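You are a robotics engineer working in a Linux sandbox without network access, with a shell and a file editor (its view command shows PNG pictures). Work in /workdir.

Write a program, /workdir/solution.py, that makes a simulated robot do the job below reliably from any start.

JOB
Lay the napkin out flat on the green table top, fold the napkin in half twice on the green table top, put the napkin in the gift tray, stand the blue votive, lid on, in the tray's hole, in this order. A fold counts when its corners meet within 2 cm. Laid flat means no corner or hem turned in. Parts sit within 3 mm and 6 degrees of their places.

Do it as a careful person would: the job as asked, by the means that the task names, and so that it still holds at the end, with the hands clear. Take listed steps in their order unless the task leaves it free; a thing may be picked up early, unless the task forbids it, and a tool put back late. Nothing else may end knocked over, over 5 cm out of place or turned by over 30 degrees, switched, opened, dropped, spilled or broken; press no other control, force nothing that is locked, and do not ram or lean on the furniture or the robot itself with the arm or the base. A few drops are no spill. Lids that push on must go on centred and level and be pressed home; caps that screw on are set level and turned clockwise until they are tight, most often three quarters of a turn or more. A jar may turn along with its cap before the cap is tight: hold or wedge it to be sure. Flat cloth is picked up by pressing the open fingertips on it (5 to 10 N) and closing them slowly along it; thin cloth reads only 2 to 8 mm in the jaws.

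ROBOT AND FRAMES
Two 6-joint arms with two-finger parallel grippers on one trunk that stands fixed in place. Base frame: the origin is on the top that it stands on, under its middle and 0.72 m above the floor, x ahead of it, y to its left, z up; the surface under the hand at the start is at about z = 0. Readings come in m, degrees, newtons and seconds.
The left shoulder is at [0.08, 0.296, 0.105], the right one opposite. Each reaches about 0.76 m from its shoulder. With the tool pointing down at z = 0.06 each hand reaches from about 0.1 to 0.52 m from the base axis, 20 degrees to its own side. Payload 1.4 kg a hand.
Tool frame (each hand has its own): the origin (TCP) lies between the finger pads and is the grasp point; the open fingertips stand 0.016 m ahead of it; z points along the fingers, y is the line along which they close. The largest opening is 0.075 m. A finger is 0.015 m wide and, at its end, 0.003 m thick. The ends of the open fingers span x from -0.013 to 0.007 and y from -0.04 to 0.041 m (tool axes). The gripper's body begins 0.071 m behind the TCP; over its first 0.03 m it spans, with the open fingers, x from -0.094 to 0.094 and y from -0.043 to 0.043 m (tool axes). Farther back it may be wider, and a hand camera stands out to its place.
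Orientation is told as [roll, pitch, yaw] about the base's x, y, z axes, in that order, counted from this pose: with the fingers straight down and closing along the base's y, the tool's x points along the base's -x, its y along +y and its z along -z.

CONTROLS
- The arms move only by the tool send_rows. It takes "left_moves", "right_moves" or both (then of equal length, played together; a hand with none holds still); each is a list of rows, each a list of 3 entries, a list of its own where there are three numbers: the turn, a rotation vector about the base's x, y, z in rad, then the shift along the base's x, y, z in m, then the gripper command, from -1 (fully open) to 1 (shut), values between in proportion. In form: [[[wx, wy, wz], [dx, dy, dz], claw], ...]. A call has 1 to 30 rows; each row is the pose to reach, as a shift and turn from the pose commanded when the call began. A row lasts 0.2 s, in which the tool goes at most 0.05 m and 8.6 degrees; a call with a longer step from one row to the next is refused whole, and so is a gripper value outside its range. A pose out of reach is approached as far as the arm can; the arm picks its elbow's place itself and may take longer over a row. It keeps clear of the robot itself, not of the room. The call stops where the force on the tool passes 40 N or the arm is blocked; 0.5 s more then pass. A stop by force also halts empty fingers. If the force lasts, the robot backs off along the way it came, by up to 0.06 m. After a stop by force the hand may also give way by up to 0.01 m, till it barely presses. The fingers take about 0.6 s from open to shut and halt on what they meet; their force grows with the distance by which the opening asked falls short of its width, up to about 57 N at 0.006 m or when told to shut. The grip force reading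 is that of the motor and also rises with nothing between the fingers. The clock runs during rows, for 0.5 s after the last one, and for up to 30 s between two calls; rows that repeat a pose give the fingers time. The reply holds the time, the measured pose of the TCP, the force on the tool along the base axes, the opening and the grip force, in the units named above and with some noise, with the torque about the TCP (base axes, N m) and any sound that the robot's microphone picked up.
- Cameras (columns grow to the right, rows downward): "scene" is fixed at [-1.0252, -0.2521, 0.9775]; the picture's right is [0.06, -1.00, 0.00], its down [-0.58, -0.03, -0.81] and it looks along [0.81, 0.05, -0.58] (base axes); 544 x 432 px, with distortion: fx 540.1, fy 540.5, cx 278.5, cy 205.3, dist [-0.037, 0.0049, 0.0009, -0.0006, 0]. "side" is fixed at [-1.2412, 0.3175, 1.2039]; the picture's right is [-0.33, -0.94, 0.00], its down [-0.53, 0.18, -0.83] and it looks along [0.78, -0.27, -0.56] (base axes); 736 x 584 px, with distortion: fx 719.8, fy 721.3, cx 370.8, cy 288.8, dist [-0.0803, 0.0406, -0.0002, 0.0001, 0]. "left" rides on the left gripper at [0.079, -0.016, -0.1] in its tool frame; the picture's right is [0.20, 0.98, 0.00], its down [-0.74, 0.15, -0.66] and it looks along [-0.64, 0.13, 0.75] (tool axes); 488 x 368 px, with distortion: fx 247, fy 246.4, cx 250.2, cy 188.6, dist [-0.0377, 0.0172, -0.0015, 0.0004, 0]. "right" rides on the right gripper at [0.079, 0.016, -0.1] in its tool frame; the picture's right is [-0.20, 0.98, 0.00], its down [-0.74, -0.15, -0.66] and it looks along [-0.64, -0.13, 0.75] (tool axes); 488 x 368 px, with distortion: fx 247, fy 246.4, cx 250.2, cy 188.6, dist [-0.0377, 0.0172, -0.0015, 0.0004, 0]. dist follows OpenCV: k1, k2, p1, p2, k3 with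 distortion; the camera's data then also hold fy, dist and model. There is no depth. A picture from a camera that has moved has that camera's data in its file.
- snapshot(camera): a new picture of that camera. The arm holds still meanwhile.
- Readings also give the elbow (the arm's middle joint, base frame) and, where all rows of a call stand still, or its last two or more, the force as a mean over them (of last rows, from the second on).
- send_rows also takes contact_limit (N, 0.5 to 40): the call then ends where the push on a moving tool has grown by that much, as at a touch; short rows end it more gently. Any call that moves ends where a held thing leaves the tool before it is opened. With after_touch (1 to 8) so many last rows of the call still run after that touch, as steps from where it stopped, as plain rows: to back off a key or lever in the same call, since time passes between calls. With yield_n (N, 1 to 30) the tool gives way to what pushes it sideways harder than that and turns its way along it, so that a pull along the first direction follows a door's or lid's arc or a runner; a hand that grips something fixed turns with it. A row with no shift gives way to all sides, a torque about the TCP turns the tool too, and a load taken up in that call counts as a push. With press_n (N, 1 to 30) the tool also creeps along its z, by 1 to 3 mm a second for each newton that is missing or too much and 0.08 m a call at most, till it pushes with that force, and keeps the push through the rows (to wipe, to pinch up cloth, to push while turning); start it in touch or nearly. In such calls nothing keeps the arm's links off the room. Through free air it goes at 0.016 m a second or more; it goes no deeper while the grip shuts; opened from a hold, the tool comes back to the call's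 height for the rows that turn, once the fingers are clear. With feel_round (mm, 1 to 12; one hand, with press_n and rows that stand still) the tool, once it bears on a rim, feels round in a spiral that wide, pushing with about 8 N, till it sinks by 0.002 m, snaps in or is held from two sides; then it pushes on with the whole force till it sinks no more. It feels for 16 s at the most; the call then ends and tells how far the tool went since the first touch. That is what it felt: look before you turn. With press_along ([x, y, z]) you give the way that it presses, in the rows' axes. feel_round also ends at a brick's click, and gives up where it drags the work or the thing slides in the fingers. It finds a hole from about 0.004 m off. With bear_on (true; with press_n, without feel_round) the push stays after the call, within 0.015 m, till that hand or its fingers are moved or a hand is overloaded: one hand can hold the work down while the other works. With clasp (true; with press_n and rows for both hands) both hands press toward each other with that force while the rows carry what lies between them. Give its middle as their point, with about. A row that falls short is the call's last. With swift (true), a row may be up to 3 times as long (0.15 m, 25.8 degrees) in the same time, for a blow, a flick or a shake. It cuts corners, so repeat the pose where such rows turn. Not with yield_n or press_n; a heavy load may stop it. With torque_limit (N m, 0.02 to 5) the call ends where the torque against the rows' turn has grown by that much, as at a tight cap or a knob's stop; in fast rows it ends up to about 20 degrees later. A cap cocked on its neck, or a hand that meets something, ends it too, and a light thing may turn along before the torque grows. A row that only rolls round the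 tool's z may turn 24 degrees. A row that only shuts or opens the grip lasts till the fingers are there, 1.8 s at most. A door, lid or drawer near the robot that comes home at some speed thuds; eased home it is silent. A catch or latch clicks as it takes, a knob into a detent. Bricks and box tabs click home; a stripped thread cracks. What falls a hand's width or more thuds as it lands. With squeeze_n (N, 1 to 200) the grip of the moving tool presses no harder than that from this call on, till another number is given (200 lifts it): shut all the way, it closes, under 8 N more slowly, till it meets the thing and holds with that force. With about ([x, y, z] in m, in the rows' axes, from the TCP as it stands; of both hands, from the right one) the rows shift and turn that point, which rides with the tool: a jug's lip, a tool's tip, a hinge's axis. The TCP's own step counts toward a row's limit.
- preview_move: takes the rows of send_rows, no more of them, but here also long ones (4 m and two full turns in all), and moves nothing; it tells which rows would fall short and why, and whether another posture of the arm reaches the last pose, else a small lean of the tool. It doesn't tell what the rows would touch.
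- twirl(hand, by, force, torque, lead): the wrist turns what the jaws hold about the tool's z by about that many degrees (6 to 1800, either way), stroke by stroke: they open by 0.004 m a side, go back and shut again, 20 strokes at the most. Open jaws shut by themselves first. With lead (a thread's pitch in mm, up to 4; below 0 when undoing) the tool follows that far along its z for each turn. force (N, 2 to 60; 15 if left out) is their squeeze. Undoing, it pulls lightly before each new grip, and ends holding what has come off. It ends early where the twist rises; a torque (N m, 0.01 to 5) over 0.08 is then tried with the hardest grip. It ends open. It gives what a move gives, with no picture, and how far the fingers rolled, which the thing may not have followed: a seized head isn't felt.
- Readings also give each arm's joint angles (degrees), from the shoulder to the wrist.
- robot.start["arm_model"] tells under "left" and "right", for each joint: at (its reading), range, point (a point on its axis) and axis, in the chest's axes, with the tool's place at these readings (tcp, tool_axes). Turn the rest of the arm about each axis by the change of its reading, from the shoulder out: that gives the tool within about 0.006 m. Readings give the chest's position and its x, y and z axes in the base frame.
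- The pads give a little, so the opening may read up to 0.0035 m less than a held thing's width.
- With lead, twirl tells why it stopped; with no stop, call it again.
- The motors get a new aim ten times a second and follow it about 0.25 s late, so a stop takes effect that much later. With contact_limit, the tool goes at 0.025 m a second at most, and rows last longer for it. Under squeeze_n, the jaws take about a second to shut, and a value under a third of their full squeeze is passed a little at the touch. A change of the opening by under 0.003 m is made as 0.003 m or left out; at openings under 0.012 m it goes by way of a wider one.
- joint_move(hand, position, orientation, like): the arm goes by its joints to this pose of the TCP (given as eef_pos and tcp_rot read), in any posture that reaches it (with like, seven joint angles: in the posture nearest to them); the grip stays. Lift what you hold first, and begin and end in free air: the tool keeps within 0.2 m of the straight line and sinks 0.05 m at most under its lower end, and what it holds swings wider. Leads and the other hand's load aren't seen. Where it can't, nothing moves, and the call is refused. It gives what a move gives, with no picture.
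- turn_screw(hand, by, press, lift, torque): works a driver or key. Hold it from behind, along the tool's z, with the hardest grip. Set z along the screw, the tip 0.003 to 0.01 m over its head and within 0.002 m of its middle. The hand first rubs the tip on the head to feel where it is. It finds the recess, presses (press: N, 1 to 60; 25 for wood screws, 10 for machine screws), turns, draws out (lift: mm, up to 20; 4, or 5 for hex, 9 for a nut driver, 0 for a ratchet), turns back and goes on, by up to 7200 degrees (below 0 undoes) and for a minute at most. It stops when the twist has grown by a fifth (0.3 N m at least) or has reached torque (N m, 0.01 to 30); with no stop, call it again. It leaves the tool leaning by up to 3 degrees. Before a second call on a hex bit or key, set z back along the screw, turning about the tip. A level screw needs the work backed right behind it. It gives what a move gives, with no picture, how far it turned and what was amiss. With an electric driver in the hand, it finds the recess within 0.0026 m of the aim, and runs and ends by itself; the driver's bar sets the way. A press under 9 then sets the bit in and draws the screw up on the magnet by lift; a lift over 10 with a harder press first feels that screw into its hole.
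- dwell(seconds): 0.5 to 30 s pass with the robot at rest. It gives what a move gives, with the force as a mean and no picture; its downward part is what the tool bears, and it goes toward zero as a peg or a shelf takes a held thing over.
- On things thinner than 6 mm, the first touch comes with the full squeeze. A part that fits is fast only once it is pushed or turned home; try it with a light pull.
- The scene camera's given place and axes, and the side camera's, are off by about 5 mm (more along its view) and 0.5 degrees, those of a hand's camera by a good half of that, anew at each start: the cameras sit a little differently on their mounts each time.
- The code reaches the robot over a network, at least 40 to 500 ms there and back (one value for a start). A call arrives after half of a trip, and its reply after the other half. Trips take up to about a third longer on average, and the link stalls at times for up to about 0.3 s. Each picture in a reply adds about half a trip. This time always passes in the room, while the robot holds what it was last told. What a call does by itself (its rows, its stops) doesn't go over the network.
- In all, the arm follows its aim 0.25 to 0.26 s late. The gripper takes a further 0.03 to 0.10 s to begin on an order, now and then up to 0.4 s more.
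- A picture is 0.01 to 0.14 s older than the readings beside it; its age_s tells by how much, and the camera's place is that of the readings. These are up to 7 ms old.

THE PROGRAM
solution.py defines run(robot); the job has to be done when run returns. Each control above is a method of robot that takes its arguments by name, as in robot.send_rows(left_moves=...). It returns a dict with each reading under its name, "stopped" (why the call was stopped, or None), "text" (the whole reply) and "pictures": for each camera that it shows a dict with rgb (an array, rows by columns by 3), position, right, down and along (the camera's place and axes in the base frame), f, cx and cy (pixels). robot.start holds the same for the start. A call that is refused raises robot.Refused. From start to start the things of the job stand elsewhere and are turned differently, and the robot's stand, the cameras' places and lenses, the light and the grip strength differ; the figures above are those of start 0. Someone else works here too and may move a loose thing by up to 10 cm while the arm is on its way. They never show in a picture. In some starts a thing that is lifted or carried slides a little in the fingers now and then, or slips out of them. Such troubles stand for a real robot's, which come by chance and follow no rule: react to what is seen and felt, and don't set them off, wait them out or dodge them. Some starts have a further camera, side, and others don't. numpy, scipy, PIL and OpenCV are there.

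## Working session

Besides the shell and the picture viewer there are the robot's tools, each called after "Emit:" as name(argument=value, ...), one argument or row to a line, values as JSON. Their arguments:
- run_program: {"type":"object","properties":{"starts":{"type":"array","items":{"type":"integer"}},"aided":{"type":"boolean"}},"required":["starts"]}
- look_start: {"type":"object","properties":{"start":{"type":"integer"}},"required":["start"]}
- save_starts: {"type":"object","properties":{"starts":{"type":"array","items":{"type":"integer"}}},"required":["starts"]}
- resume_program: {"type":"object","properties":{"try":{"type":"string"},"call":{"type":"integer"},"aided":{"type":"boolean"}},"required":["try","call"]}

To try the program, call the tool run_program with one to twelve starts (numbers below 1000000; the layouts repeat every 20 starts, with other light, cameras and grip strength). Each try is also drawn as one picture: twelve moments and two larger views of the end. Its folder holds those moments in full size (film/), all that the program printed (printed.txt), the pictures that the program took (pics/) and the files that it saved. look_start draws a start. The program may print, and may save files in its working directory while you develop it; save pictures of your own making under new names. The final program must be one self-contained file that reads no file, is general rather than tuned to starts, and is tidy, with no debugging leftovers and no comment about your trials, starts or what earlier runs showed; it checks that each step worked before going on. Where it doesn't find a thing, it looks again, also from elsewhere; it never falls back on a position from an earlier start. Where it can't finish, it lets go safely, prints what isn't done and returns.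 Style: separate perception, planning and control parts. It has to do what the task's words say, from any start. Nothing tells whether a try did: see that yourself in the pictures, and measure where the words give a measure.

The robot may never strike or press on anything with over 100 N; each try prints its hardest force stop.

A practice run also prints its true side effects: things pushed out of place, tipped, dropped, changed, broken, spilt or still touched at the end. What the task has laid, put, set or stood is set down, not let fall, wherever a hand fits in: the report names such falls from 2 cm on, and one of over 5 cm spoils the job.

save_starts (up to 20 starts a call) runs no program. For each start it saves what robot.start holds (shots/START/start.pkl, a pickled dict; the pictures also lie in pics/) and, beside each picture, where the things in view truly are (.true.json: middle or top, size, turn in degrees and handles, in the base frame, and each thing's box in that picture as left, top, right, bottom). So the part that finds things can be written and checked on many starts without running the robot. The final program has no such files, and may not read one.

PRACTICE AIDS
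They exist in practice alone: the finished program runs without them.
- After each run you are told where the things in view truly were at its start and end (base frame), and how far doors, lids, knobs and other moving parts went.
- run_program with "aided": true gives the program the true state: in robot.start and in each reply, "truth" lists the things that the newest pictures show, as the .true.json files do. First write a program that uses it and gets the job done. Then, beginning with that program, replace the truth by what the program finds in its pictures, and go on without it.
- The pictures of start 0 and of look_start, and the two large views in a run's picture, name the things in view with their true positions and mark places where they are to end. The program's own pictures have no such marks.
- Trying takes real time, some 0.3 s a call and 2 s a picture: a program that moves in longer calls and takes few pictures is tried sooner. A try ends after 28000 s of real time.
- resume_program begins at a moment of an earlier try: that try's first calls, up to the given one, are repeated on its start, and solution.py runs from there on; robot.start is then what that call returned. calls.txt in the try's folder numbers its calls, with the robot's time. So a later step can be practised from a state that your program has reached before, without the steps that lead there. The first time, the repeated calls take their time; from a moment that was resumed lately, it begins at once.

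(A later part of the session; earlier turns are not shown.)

View /workdir/view/a.png

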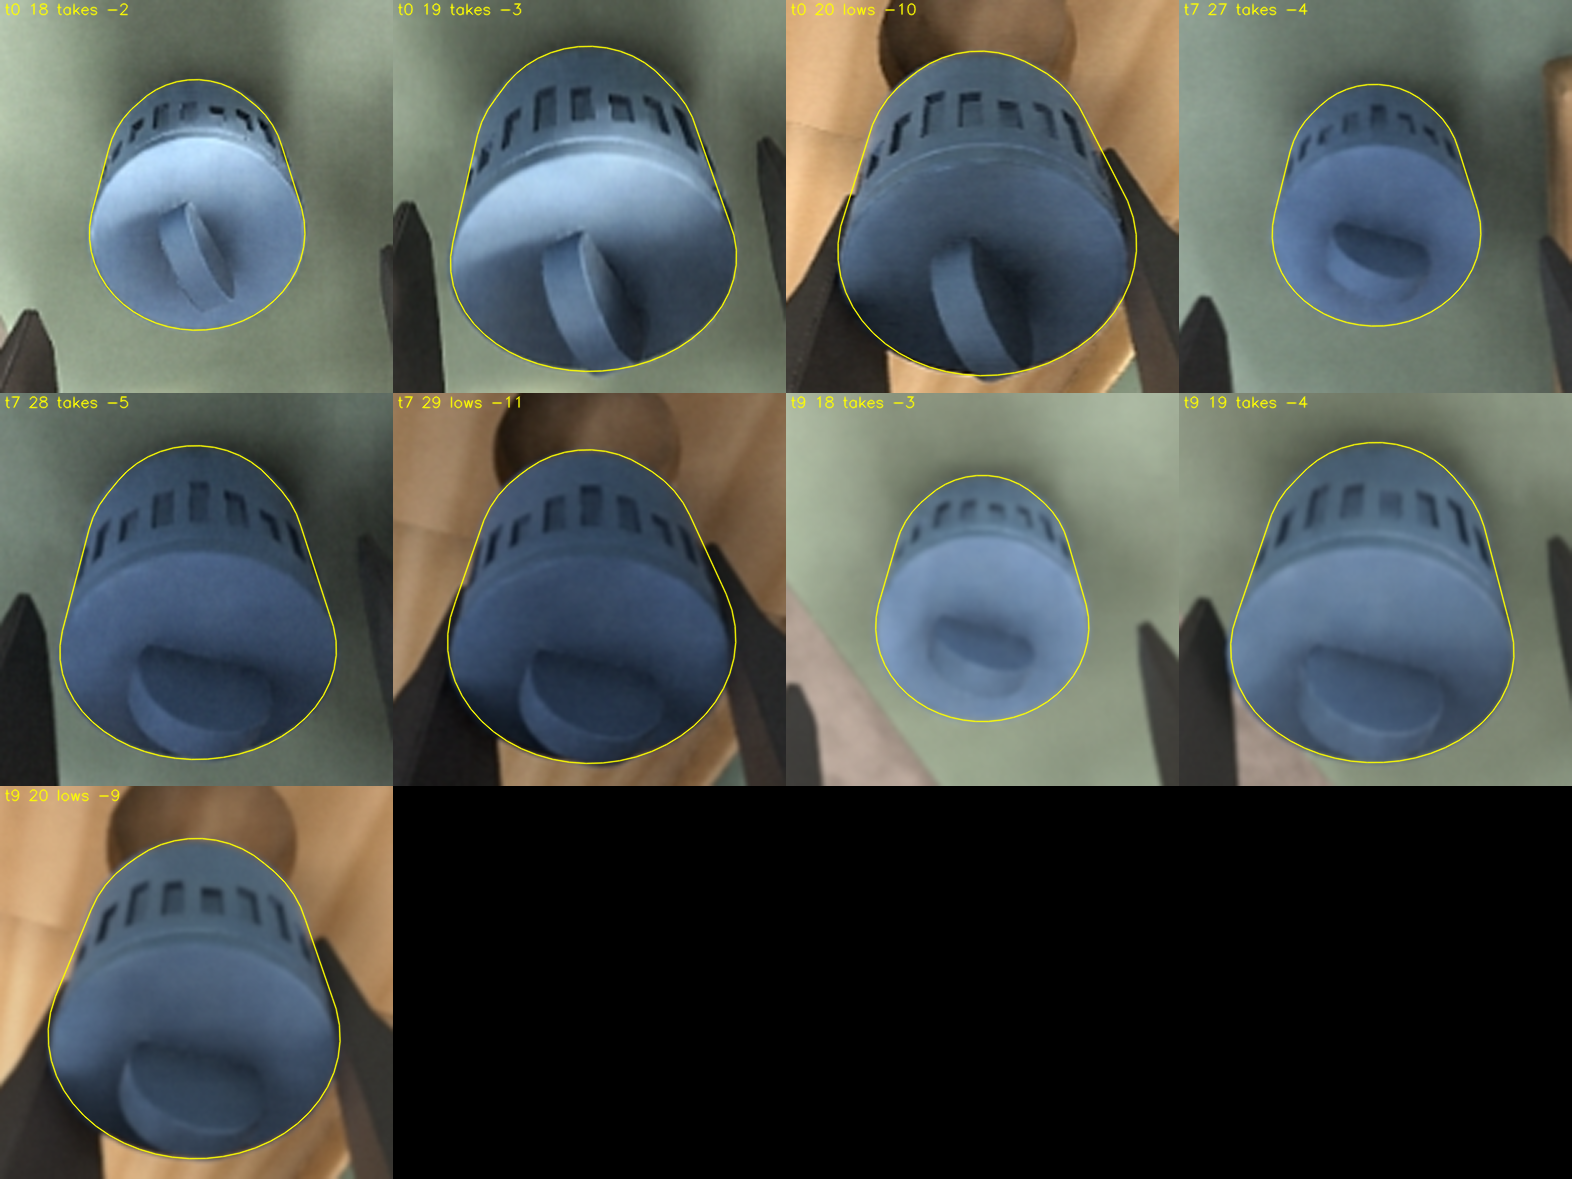

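```bash
cd /workdir && ls && wc -l src/*.py lib/*.py
```

```text
data
lib
pics
runs
shots
solution.py
src
start0
view
    90 src/a_head.py
   245 src/b_kin.py
   175 src/c_motion.py
    82 src/d_camera.py
    46 src/e_viewplan.py
   106 src/f_colour.py
   123 src/g_calib.py
    58 src/h_eyes.py
   176 src/i_cloth.py
   171 src/i_things.py
   101 src/j_grip.py
    88 src/k_flatplan.py
    40 src/k_partplan.py
   144 src/m_hands.py
   130 src/n_parts.py
    51 src/p_job.py
    28 lib/cam.py
    22 lib/cview.py
    38 lib/dev.py
    22 lib/draw.py
    56 lib/exp.py
    40 lib/fake.py
     7 lib/hs.py
     9 lib/last.py
    51 lib/posefit.py
    78 lib/rob.py
    17 lib/show.py
    19 lib/sv.py
    11 lib/tv.py
   118 lib/x.py
  2342 total
```

```bash
cd /workdir && cat src/a_head.py src/b_kin.py src/c_motion.py
```

```text
import itertools

import cv2
import numpy as np
from scipy import ndimage
from scipy.spatial.distance import cdist
from scipy.spatial.transform import Rotation

HANDS = ("left", "right")
OTHER = {"left": "right", "right": "left"}
SIGN = {"left": 1, "right": -1}
JOINTS = [0, 1, 3, 4, 5, 6]        # the readings list one more joint, which is fixed
TOOL_DOWN = np.diag([-1.0, 1.0, -1.0])
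UP = np.array([0.0, 0.0, 1.0])
TIP = np.array([-0.002, 0.0, 0.016])   # middle of the fingertips, tool frame
FINGER_WIDTH = 0.015
FULL_OPENING = 0.075


class Unfinished(Exception):
    """A step of the job could not be done."""


def turn(vector):
    return Rotation.from_rotvec(vector).as_matrix()


def turn_vector(matrix):
    return Rotation.from_matrix(matrix).as_rotvec()


def unit(v):
    v = np.asarray(v, float)
    return v / (np.linalg.norm(v) + 1e-12)


def heading(angle):
    return np.array([np.cos(angle), np.sin(angle)])


def bearing(v):
    return float(np.arctan2(v[1], v[0]))


def wrap(angle, period=2 * np.pi):
    return (angle + period / 2) % period - period / 2


def at_height(xy, z):
    return np.array([xy[0], xy[1], z], float)


def tool_axes(yaw, lean=(0.0, 0.0)):
    """Fingers down, turned by yaw, then leant so that they point toward `lean` (its length in rad)."""
    return turn([lean[1], -lean[0], 0.0]) @ turn(UP * yaw) @ TOOL_DOWN


def yaw_of(axes):
    """The yaw of the tool once its lean is taken out."""
    tilt = unit(np.cross(-UP, axes[:, 2])) * np.arccos(np.clip(-axes[2, 2], -1, 1))
    return bearing(-(turn(-tilt) @ axes)[:, 0])


def claw_for(opening):
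    return float(np.clip(1.0 - 2.0 * opening / FULL_OPENING, -1.0, 1.0))


def tip_over(xy, z, axes):
    """Where the middle of the fingertips is when their lowest part is above `xy` at height z."""
    return at_height(xy, z) + axes[:, 0] * np.clip(axes[2, 0] / 0.2, -1, 1) * FINGER_WIDTH / 2


class Pose:
    """Where a thing's underside is and how the thing is turned; `fit` is the share of its outline that was seen there."""

    def __init__(self, place, axes=np.eye(3), fit=0.0):
        self.place, self.axes, self.fit = np.array(place, float), axes, fit

    def at(self, points):
        return self.place + np.asarray(points) @ self.axes.T

    def within(self, frame):
        return Pose(frame.axes.T @ (self.place - frame.place), frame.axes.T @ self.axes, self.fit)

    def carried_by(self, frame):
        return Pose(frame.at(self.place), frame.axes @ self.axes, self.fit)

    @property
    def tilt(self):
        return float(np.arccos(np.clip(self.axes[2, 2], -1, 1)))
class Chain:
    """Kinematics of one arm, and the balls that stand for its links. Joint angles may be stacks."""

    # centre (tool frame) and radius: fingers, their rails, the gripper's body and the camera
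    HAND_BALLS = np.array([
        [0.002, 0.024, -0.022, 0.022], [0.002, -0.024, -0.022, 0.022],
        [-0.020, 0.050, -0.055, 0.025], [-0.020, -0.050, -0.055, 0.025],
        [-0.075, 0.045, -0.068, 0.020], [-0.075, -0.045, -0.068, 0.020],
        [-0.044, 0.000, -0.095, 0.048], [0.083, 0.0, -0.106, 0.028], [0.035, 0.0, -0.112, 0.018]])

    def __init__(self, model, chest):
        self.rest = np.radians(np.array(model["at"])[JOINTS])
        limits = np.radians(np.array(model["range"])[JOINTS])
        self.low, self.high = limits[:, 0], limits[:, 1]
        self.points = np.array(model["point"])[JOINTS] + chest
        axes = np.array(model["axis"])[JOINTS]
        self.axes = axes / np.linalg.norm(axes, axis=1, keepdims=True)
        self.skew = np.array([np.cross(np.eye(3), a) for a in self.axes])
        self.skew2 = self.skew @ self.skew
        self.tcp = np.array(model["tcp"]) + chest
        u, _, vt = np.linalg.svd(np.array(model["tool_axes"]).T)
        self.tool = u @ vt
        self.foot = self.points[0][:2]
        self.sense = np.sign(self.axes[0, 2])        # the two arms count their turns in opposite ways
        shoulder, elbow, wrist, motor, roll = self.points[1:]
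        outward = unit(self.axes[4] * (self.axes[4] @ (motor - roll)))
        balls = [(shoulder + (elbow - shoulder) * s, 0.04, 1) for s in (0.2, 0.45, 0.7)]
        balls += [(elbow, 0.055, 1)] + [(elbow + (wrist - elbow) * s, 0.045, 2) for s in (0.35, 0.7)]
        balls += [(wrist, 0.042, 2), (motor + 0.02 * outward, 0.046, 3), (roll, 0.04, 4)]
        balls += [(self.tcp + self.tool @ b[:3], b[3], 5) for b in self.HAND_BALLS]
        self.ball_centre, self.ball_radius, self.ball_link = (np.array(column) for column in zip(*balls))
        self.ball_finger = np.isin(np.arange(len(balls)), len(balls) - len(self.HAND_BALLS) + np.arange(2))

    def frames(self, q):
        """The turn and shift of each link from where it is at the model's readings."""
        change = (q - self.rest)[..., None, None]
        spins = np.eye(3) + np.sin(change) * self.skew + (1 - np.cos(change)) * self.skew2
        slides = self.points[:, :, None] - spins @ self.points[:, :, None]
        turns, shifts = spins.copy(), slides.copy()
        for i in range(1, 6):
            shifts[..., i, :, :] = shifts[..., i - 1, :, :] + turns[..., i - 1, :, :] @ slides[..., i, :, :]
            turns[..., i, :, :] = turns[..., i - 1, :, :] @ spins[..., i, :, :]
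        return turns, shifts[..., 0]

    def pose(self, q):
        turns, shifts = self.frames(q)
        return turns[..., 5, :, :] @ self.tcp + shifts[..., 5, :], turns[..., 5, :, :] @ self.tool

    def state(self, q, base=0.0):
        """TCP, tool axes, a point and the direction of each joint's axis, and the balls' centres."""
        turns, shifts = self.frames(q)
        shifts = shifts + base
        points = (turns @ self.points[:, :, None])[..., 0] + shifts
        axes = (turns @ self.axes[:, :, None])[..., 0]
        balls = (turns[..., self.ball_link, :, :] @ self.ball_centre[:, :, None])[..., 0] + shifts[..., self.ball_link, :]
        hand = turns[..., 5, :, :]
        return hand @ self.tcp + shifts[..., 5, :], hand @ self.tool, points, axes, balls


class Room:
    """What the links must keep off: the table, the wall with its sill, the mast and the arms' feet."""

    SILL_DEPTH, WALL_GAP = 0.058, 0.012
    MAST_FOOT_RADIUS = 0.05

    def __init__(self, table_back, feet):
        self.table_back = table_back
        posts = [([0.0, 0.0, 0.03], [-0.17, 0.0, 0.56], 0.03), (np.zeros(3), UP * 0.04, self.MAST_FOOT_RADIUS)]
        posts += [(at_height(f, 0.0), at_height(f, 0.11), 0.06) for f in feet]
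        self.roots, self.tops, self.radii = (np.array(column, float) for column in zip(*posts))
        self.margins = np.r_[0.003, 0.008, [0.022] * len(posts)]

    def gaps(self, centres):
        """Room left between each centre and each obstacle, and the direction that leads away from it."""
        span, offset = self.tops - self.roots, centres[..., None, :] - self.roots
        offset = offset - span * np.clip(np.sum(offset * span, -1) / np.sum(span * span, -1), 0, 1)[..., None]
        length = np.linalg.norm(offset, axis=-1)
        rise = np.clip((centres[..., 2] - 0.075) / 0.07, 0, 1)        # under the sill there is room up to the wall
        depth = self.WALL_GAP + (self.SILL_DEPTH - self.WALL_GAP) * rise * rise * (3 - 2 * rise)
        slope = (self.SILL_DEPTH - self.WALL_GAP) * 6 * rise * (1 - rise) / 0.07
        planes = np.stack([centres[..., 2], self.table_back - depth - centres[..., 0]], -1)
        normals = np.stack([np.broadcast_to(UP, centres.shape), [-1.0, 0.0, 0.0] - slope[..., None] * UP], -2)
        return (np.concatenate([planes, length - self.radii], -1) - self.margins,
                np.concatenate([normals, offset / length[..., None]], -2))


class Arm:
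    """One arm in true joint angles: the motors' readings plus the calibrated offsets."""

    LIMIT_MARGIN = np.radians(2.0)
    OWN_MARGIN, NEIGHBOUR_MARGIN = 0.022, 0.008

    def __init__(self, model, chest):
        self.chain = Chain(model, chest)
        self.offset, self.base = np.zeros(6), np.zeros(3)
        self.room = None

    def limits(self):
        """The joints' ranges, less the postures that are stretched out or folded back."""
        low = np.maximum(self.chain.low + self.LIMIT_MARGIN, np.radians([-180, -42, 32, -180, 15, -180]))
        high = np.minimum(self.chain.high - self.LIMIT_MARGIN, np.radians([180, 180, 165, 180, 165, 180]))
        return low + self.offset, high + self.offset

    def read_pose(self, q):
        return self.chain.pose(q - self.offset)

    def tip(self, q):
        position, axes = self.chain.pose(q)
        return position + self.base + axes @ TIP, axes

    def balls(self, q):
        return self.chain.state(q, self.base)[4]

    def facing(self, xy):
        """The yaw at which the hand faces away from its own foot."""
        return bearing(np.asarray(xy[:2]) - self.chain.foot)

    def easy_axes(self, point, yaw):
        """Tool axes at that yaw, leant away from the foot as far as the wrist needs at that place."""
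        outward, outreach = heading(self.facing(point)), np.linalg.norm(point[:2] - self.chain.foot)
        lean = outward * np.clip(2.6 * (point[2] - 0.14) + 2.4 * max(outreach - 0.36, 0.0), 0.0, 1.3)
        lean[0] = max(lean[0], min(5.0 * (point[0] - self.room.table_back + 0.21), 1.0))
        return tool_axes(yaw, lean)

    def guess(self, point):
        return np.r_[self.chain.sense * self.facing(point), np.radians([15.0, 95.0, 70.0, 90.0, 0.0])]

    def _gaps(self, balls, neighbour):
        """For the balls from the forearm on: room left to each obstacle, and the way out."""
        chain = self.chain
        moving, upper = chain.ball_link >= 2, chain.ball_link == 1
        centres, radii = balls[..., moving, :], chain.ball_radius[moving, None]
        gaps, away = self.room.gaps(centres)
        gaps[..., chain.ball_finger[moving], 0] = 1.0        # the fingers may touch the table
        own_reach = np.where(chain.ball_link[moving, None] == 5, chain.ball_radius[upper] + self.OWN_MARGIN, -1.0)
        obstacles = [(balls[..., None, upper, :], own_reach)]
        if neighbour is not None:
            obstacles.append((neighbour[..., None, :, :], chain.ball_radius + self.NEIGHBOUR_MARGIN))
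        for others, reach in obstacles:
            apart = centres[..., None, :] - others
            length = np.linalg.norm(apart, axis=-1)
            gaps = np.concatenate([gaps, length - reach], -1)
            away = np.concatenate([away, apart / length[..., None]], -2)
        return gaps - radii, away

    def clearance(self, q, neighbour):
        """The least room that each posture leaves; `neighbour` holds the other arm's balls."""
        _, _, points, _, balls = self.chain.state(q, self.base)
        facing = self.chain.sense * q[..., 0]
        outreach = (points[..., 5, :2] - self.chain.foot) * np.stack([np.cos(facing), np.sin(facing)], -1)
        return np.minimum(self._gaps(balls, neighbour)[0].min((-1, -2)), outreach.sum(-1) - 0.06)

    def room_beside(self, q, neighbour):
        """The room between this arm's links and the other arm's balls."""
        apart = np.linalg.norm(self.balls(q)[..., None, :] - neighbour[..., None, :, :], axis=-1)
        return (apart - self.chain.ball_radius[:, None] - self.chain.ball_radius).min((-1, -2))

    def reach(self, point, axes):
        """Joint angles for a stack of tool axes with the fingertips at `point` (one, or a stack), and which of them do it."""
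        low, high = self.limits()
        q = np.tile(self.guess(np.reshape(point, (-1, 3)).mean(0)), (len(axes), 1))
        q[:, 5] = wrap(q[0, 0] - self.chain.sense * np.arctan2(-axes[:, 0, 1], axes[:, 1, 1]))
        for _ in range(14):
            q = np.clip(q, low, high)
            position, tool, points, spins, _ = self.chain.state(q, self.base)
            tip = position + tool @ TIP
            error = np.c_[point - tip, 0.2 * turn_vector(axes @ np.swapaxes(tool, 1, 2))]
            slopes = np.concatenate([np.cross(spins, tip[:, None] - points), 0.2 * spins], -1)
            step = np.linalg.solve(slopes @ np.swapaxes(slopes, 1, 2) + 1e-5 * np.eye(6), slopes @ error[..., None])[..., 0]
            q = q + step * np.minimum(1.0, 0.5 / (np.abs(step).max(1, keepdims=True) + 1e-12))
        return np.clip(q, low, high), np.linalg.norm(error, axis=1) < 0.001

    def follow(self, point, wanted, q, neighbour, stiff=1.0):
        """Joint angles near q that put the fingertips at `point`, with the tool as near to `wanted` as
        limits and obstacles allow. Returns them with the miss in metres."""
        chain, (low, high) = self.chain, self.limits()
        moving, weight = np.nonzero(chain.ball_link >= 2)[0], 0.006 * stiff

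        def linearise(q):
            position, axes, points, spins, balls = chain.state(q, self.base)
            tip = position + axes @ TIP
            gaps, away = self._gaps(balls, neighbour)
            near = np.nonzero(gaps < 0.03)
            ball = moving[near[0]]
            pushes = np.sum(np.cross(spins, balls[ball, None] - points) * away[near][:, None], -1)
            pushes *= np.arange(6) <= chain.ball_link[ball, None]
            error = np.r_[point - tip, weight * turn_vector(wanted @ axes.T)]
            slopes = np.vstack([np.cross(spins, tip - points).T, weight * spins.T])
            gaps = np.r_[0.5 * gaps[near], 3 * (q - low), 3 * (high - q)]
            pushes = np.vstack([0.5 * pushes, 3 * np.eye(6), -3 * np.eye(6)])
            return error @ error + np.sum(np.minimum(gaps, 0) ** 2), error, slopes, gaps, pushes

        damping, state = 2e-6, linearise(q)
        for _ in range(40):
            cost, error, slopes, gaps, pushes = state
            active = gaps < 0
            for _ in range(6):
                J = np.vstack([slopes, pushes[active]])
                step = np.linalg.solve(J.T @ J + damping * np.eye(6), J.T @ np.r_[error, -gaps[active]])
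                before, active = active, gaps + pushes @ step < 0
                if np.array_equal(before, active):
                    break
            size = np.abs(step).max()
            step *= min(1.0, 0.15 / (size + 1e-12))
            trial = linearise(q + step)
            if trial[0] < cost:
                q, state, damping = q + step, trial, max(damping / 3, 2e-6)
            else:
                damping *= 8
            if size < 5e-4:
                break
        return q, float(np.linalg.norm(state[1][:3]) - 2 * min(state[3].min(), 0.0))

    def route(self, start, goal, neighbour, floor):
        """Postures through which straight moves of the joints lead to `goal`, clear of everything and
        with the fingers above `floor`; None if none are found."""
        def room(q):
            tip, axes = self.tip(q)
            return np.minimum(self.clearance(q, neighbour), tip[..., 2] - 0.04 * np.abs(axes[..., 2, 1]) - floor)

        def clear(a, b, samples):
            share = np.linspace(0, 1, samples + 2)[1:-1, None, None]
            allowed = np.minimum(room(a), 0) * (1 - share[..., 0]) + np.minimum(room(b), 0) * share[..., 0] - 0.003
            return np.all(room(a + (b - a) * share) > allowed, axis=0)

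        def length(a, b):
            return np.linalg.norm((b - a) * [1.3, 1.0, 1.0, 0.8, 0.8, 0.6], axis=-1)

        if clear(start[None], goal[None], 30)[0]:
            return [goal]
        random = np.random.default_rng(0)
        for spread in (0.25, 0.45, 0.8):
            vias = start + (goal - start) * random.uniform(0, 1, (400, 1)) + random.normal(0, spread, (400, 6))
            vias = np.clip(vias, *self.limits())
            vias = vias[room(vias) > 0.005]
            vias = vias[np.argsort(length(start, vias) + length(vias, goal))][:150]
            if not len(vias):
                continue
            first, last = vias[clear(start[None], vias, 12)], vias[clear(vias, goal[None], 12)]
            pairs = sorted(((a, b) for a in first[:15] for b in last[:15]),
                           key=lambda p: length(start, p[0]) + length(*p) + length(p[1], goal))
            for a, b in pairs[:60]:
                if clear(np.array([start, a, b]), np.array([a, b, goal]), 30).all():
                    return [a, b, goal]
        return None
class Move:
    """A goal for one hand: fingertip place, tool axes and opening; what is left out stays."""

    def __init__(self, point=None, axes=None, opening=None):
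        self.point = None if point is None else np.asarray(point, float)
        self.axes, self.opening = axes, opening


class Motion:
    """Turns goals into rows, sends them and keeps track of what is commanded."""

    ROW_SHIFT, ROW_TURN, CALL_ROWS = 0.046, np.radians(8.2), 30

    def __init__(self, robot, model):
        self.robot = robot
        self.reply = robot.start
        chest = np.array(robot.start["chest position"])
        self.arms = {h: Arm(model[h], chest) for h in HANDS}
        self.commanded = {h: self.read_joints(h) for h in HANDS}
        self.opening = {h: FULL_OPENING for h in HANDS}

    def reading(self, hand, name):
        return np.array(self.reply[f"{hand}_{name}"], float)

    def read_joints(self, hand):
        """The joint readings, refined by the TCP's reading, which has the finer steps."""
        chain = self.arms[hand].chain
        q = np.radians(self.reading(hand, "joint angles")[JOINTS])
        position, _, points, spins, _ = chain.state(q)
        J = np.cross(spins, position - points).T
        return q + J.T @ np.linalg.solve(J @ J.T + 0.005 * np.eye(3), self.reading(hand, "eef_pos") - position)

    def joints(self, hand):
        return self.read_joints(hand) + self.arms[hand].offset

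    def aimed_joints(self, hand):
        return self.commanded[hand] + self.arms[hand].offset

    def tip(self, hand):
        return self.arms[hand].tip(self.joints(hand))

    def aim(self, hand):
        return self.arms[hand].tip(self.aimed_joints(hand))

    def balls(self, hand):
        return self.arms[hand].balls(self.aimed_joints(hand))

    def plan(self, goals, speed=0.18, least_rows=1, start=None):
        """Rows (true joint angles, opening) for each hand along straight legs through its goals,
        and the worst miss on the way."""
        goals = {h: g if isinstance(g, list) else [g] for h, g in goals.items()}
        latest = {h: self.aimed_joints(h) for h in HANDS} | (start or {})
        paths = {h: [(latest[h], self.opening[h])] for h in goals}
        wanted = {h: self.arms[h].tip(latest[h]) for h in goals}
        worst = 0.0
        for leg in range(max(len(g) for g in goals.values())):
            legs, count = {}, least_rows
            for hand, moves in goals.items():
                move = moves[leg] if leg < len(moves) else Move()
                point, axes = wanted[hand]
                end = (point if move.point is None else move.point, axes if move.axes is None else move.axes)
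                axes_at, angle = self._swing(self.arms[hand], point, axes, *end)
                opening = paths[hand][-1][1]
                legs[hand] = (point, end[0], axes_at, opening, opening if move.opening is None else move.opening)
                count = max(count, np.linalg.norm(end[0] - point) / (0.2 * speed), 1.05 * angle / self.ROW_TURN)
                wanted[hand] = end
            count = int(np.ceil(count - 1e-6))
            for share in np.arange(1, count + 1) / count:
                row = {}
                for hand, (a, b, axes_at, open_a, open_b) in legs.items():
                    neighbour = self.arms[OTHER[hand]].balls(latest[OTHER[hand]])
                    latest[hand], miss = self.arms[hand].follow(a + (b - a) * share, axes_at(share), latest[hand], neighbour)
                    row[hand] = (latest[hand], open_a + (open_b - open_a) * share)
                    worst = max(worst, miss)
                self._append(paths, row)
        return {h: p[1:] for h, p in paths.items()}, worst

    @staticmethod
    def _swing(arm, start, start_axes, end, end_axes):
        """The tool's axes along a leg, turning the way that the wrist's roll allows, and the angle."""
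        def split(point, axes):
            tilt = unit(np.cross(-UP, axes[:, 2])) * np.arccos(np.clip(-axes[2, 2], -1, 1))
            facing = arm.facing(point)
            return tilt, facing + wrap(yaw_of(axes) - facing)
        (tilt_a, yaw_a), (tilt_b, yaw_b) = split(start, start_axes), split(end, end_axes)

        def axes_at(share):
            return turn(tilt_a + (tilt_b - tilt_a) * share) @ tool_axes(yaw_a + (yaw_b - yaw_a) * share)
        return axes_at, float(np.hypot(np.linalg.norm(tilt_b - tilt_a), yaw_b - yaw_a))

    def _append(self, paths, row):
        """Adds a row, in as many parts as the limits on one step ask for."""
        for parts in range(1, 200):
            shares = np.linspace(0, 1, parts + 1)
            steps = {h: np.array([paths[h][-1][0] + (q - paths[h][-1][0]) * s for s in shares]) for h, (q, _) in row.items()}
            poses = [self.arms[h].read_pose(steps[h]) for h in row]
            if all(np.linalg.norm(np.diff(p, axis=0), axis=1).max() <= self.ROW_SHIFT
                   and np.linalg.norm(turn_vector(r[1:] @ np.swapaxes(r[:-1], 1, 2)), axis=1).max() <= self.ROW_TURN
                   for p, r in poses):
                break
        for hand, (_, opening) in row.items():
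            before = paths[hand][-1][1]
            paths[hand] += list(zip(steps[hand][1:], before + (opening - before) * shares[1:]))

    def play(self, paths, rest=0, **options):
        """Sends the rows; returns why they were stopped, or None."""
        paths = {h: p + [p[-1]] * rest for h, p in paths.items()}
        for first in range(0, len(next(iter(paths.values()))), self.CALL_ROWS):
            rows, part = {}, {h: p[first:first + self.CALL_ROWS] for h, p in paths.items()}
            for hand, path in part.items():
                arm = self.arms[hand]
                p0, r0 = arm.chain.pose(self.commanded[hand])
                poses = [(*arm.read_pose(q), opening) for q, opening in path]
                rows[f"{hand}_moves"] = [[turn_vector(r @ r0.T).tolist(), (p - p0).tolist(), claw_for(opening)]
                                         for p, r, opening in poses]
            self.reply = self.robot.send_rows(**rows, **options)
            stopped = self.reply["stopped"]
            for hand, path in part.items():
                self.commanded[hand] = path[-1][0] - self.arms[hand].offset
                self.opening[hand] = path[-1][1]
                if "press_n" not in options and not stopped and self._astray(hand):
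                    stopped = "fell short"
            if stopped or "press_n" in options:
                self.commanded.update({h: self.read_joints(h) for h in part})
            if stopped:
                return stopped
        return None

    def _astray(self, hand):
        (point, axes), (aim, aim_axes) = self.tip(hand), self.aim(hand)
        return np.linalg.norm(point - aim) > 0.018 or np.linalg.norm(turn_vector(axes @ aim_axes.T)) > 0.1

    def go(self, goals, speed=0.18, least_rows=1, **options):
        """Moves the fingertips along straight legs."""
        paths, miss = self.plan(goals, speed, least_rows)
        return "out of reach" if miss > 0.015 else self.play(paths, **options)

    def travel(self, postures, opening=None, floor=0.085):
        """Moves hands through free air to postures, rising first if they are low; both at once where that is safe."""
        low = {h: Move(at_height(self.aim(h)[0], floor + 0.01)) for h in postures if self.aim(h)[0][2] < floor}
        rises = self.plan(low, speed=0.22)[0] if low else {}
        latest = {h: rises[h][-1][0] if h in rises else self.aimed_joints(h) for h in HANDS}
        for order in (list(postures), list(postures)[::-1]):
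            paths = self._in_turn(order, dict(latest), postures, opening, floor)
            if paths:
                break
        else:
            return "no way"
        if len(paths) == 2:
            (first, lead), (second, follow) = paths.items()
            for delay in range(0, len(lead) + 2, 2):
                paths = self._padded({first: lead, second: follow[:1] * delay + follow})
                q, others = (np.array([row[0] for row in paths[h]]) for h in (first, second))
                if self.arms[first].room_beside(q, self.arms[second].balls(others))[1:-1].min(initial=1.0) > 0.012:
                    break
        count = len(next(iter(rises.values()), []))
        return self.play({h: rises.get(h, path[:1] * count) + path[1:] for h, path in paths.items()}, rest=1)

    def _in_turn(self, order, latest, postures, opening, floor):
        """The rows by which the hands reach their postures one after the other; None if there is no way."""
        paths = {h: [(latest[h], self.opening[h])] for h in order}
        for hand in order:
            neighbour = self.arms[OTHER[hand]].balls(latest[OTHER[hand]])
            route = self.arms[hand].route(latest[hand], postures[hand], neighbour, floor)
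            if route is None:
                return None
            for via in route:
                self._append(paths, {hand: (via, self.opening[hand] if opening is None else opening)})
            latest[hand] = postures[hand]
        return paths

    @staticmethod
    def _padded(paths):
        count = max(len(path) for path in paths.values())
        return {h: path + path[-1:] * (count - len(path)) for h, path in paths.items()}
```

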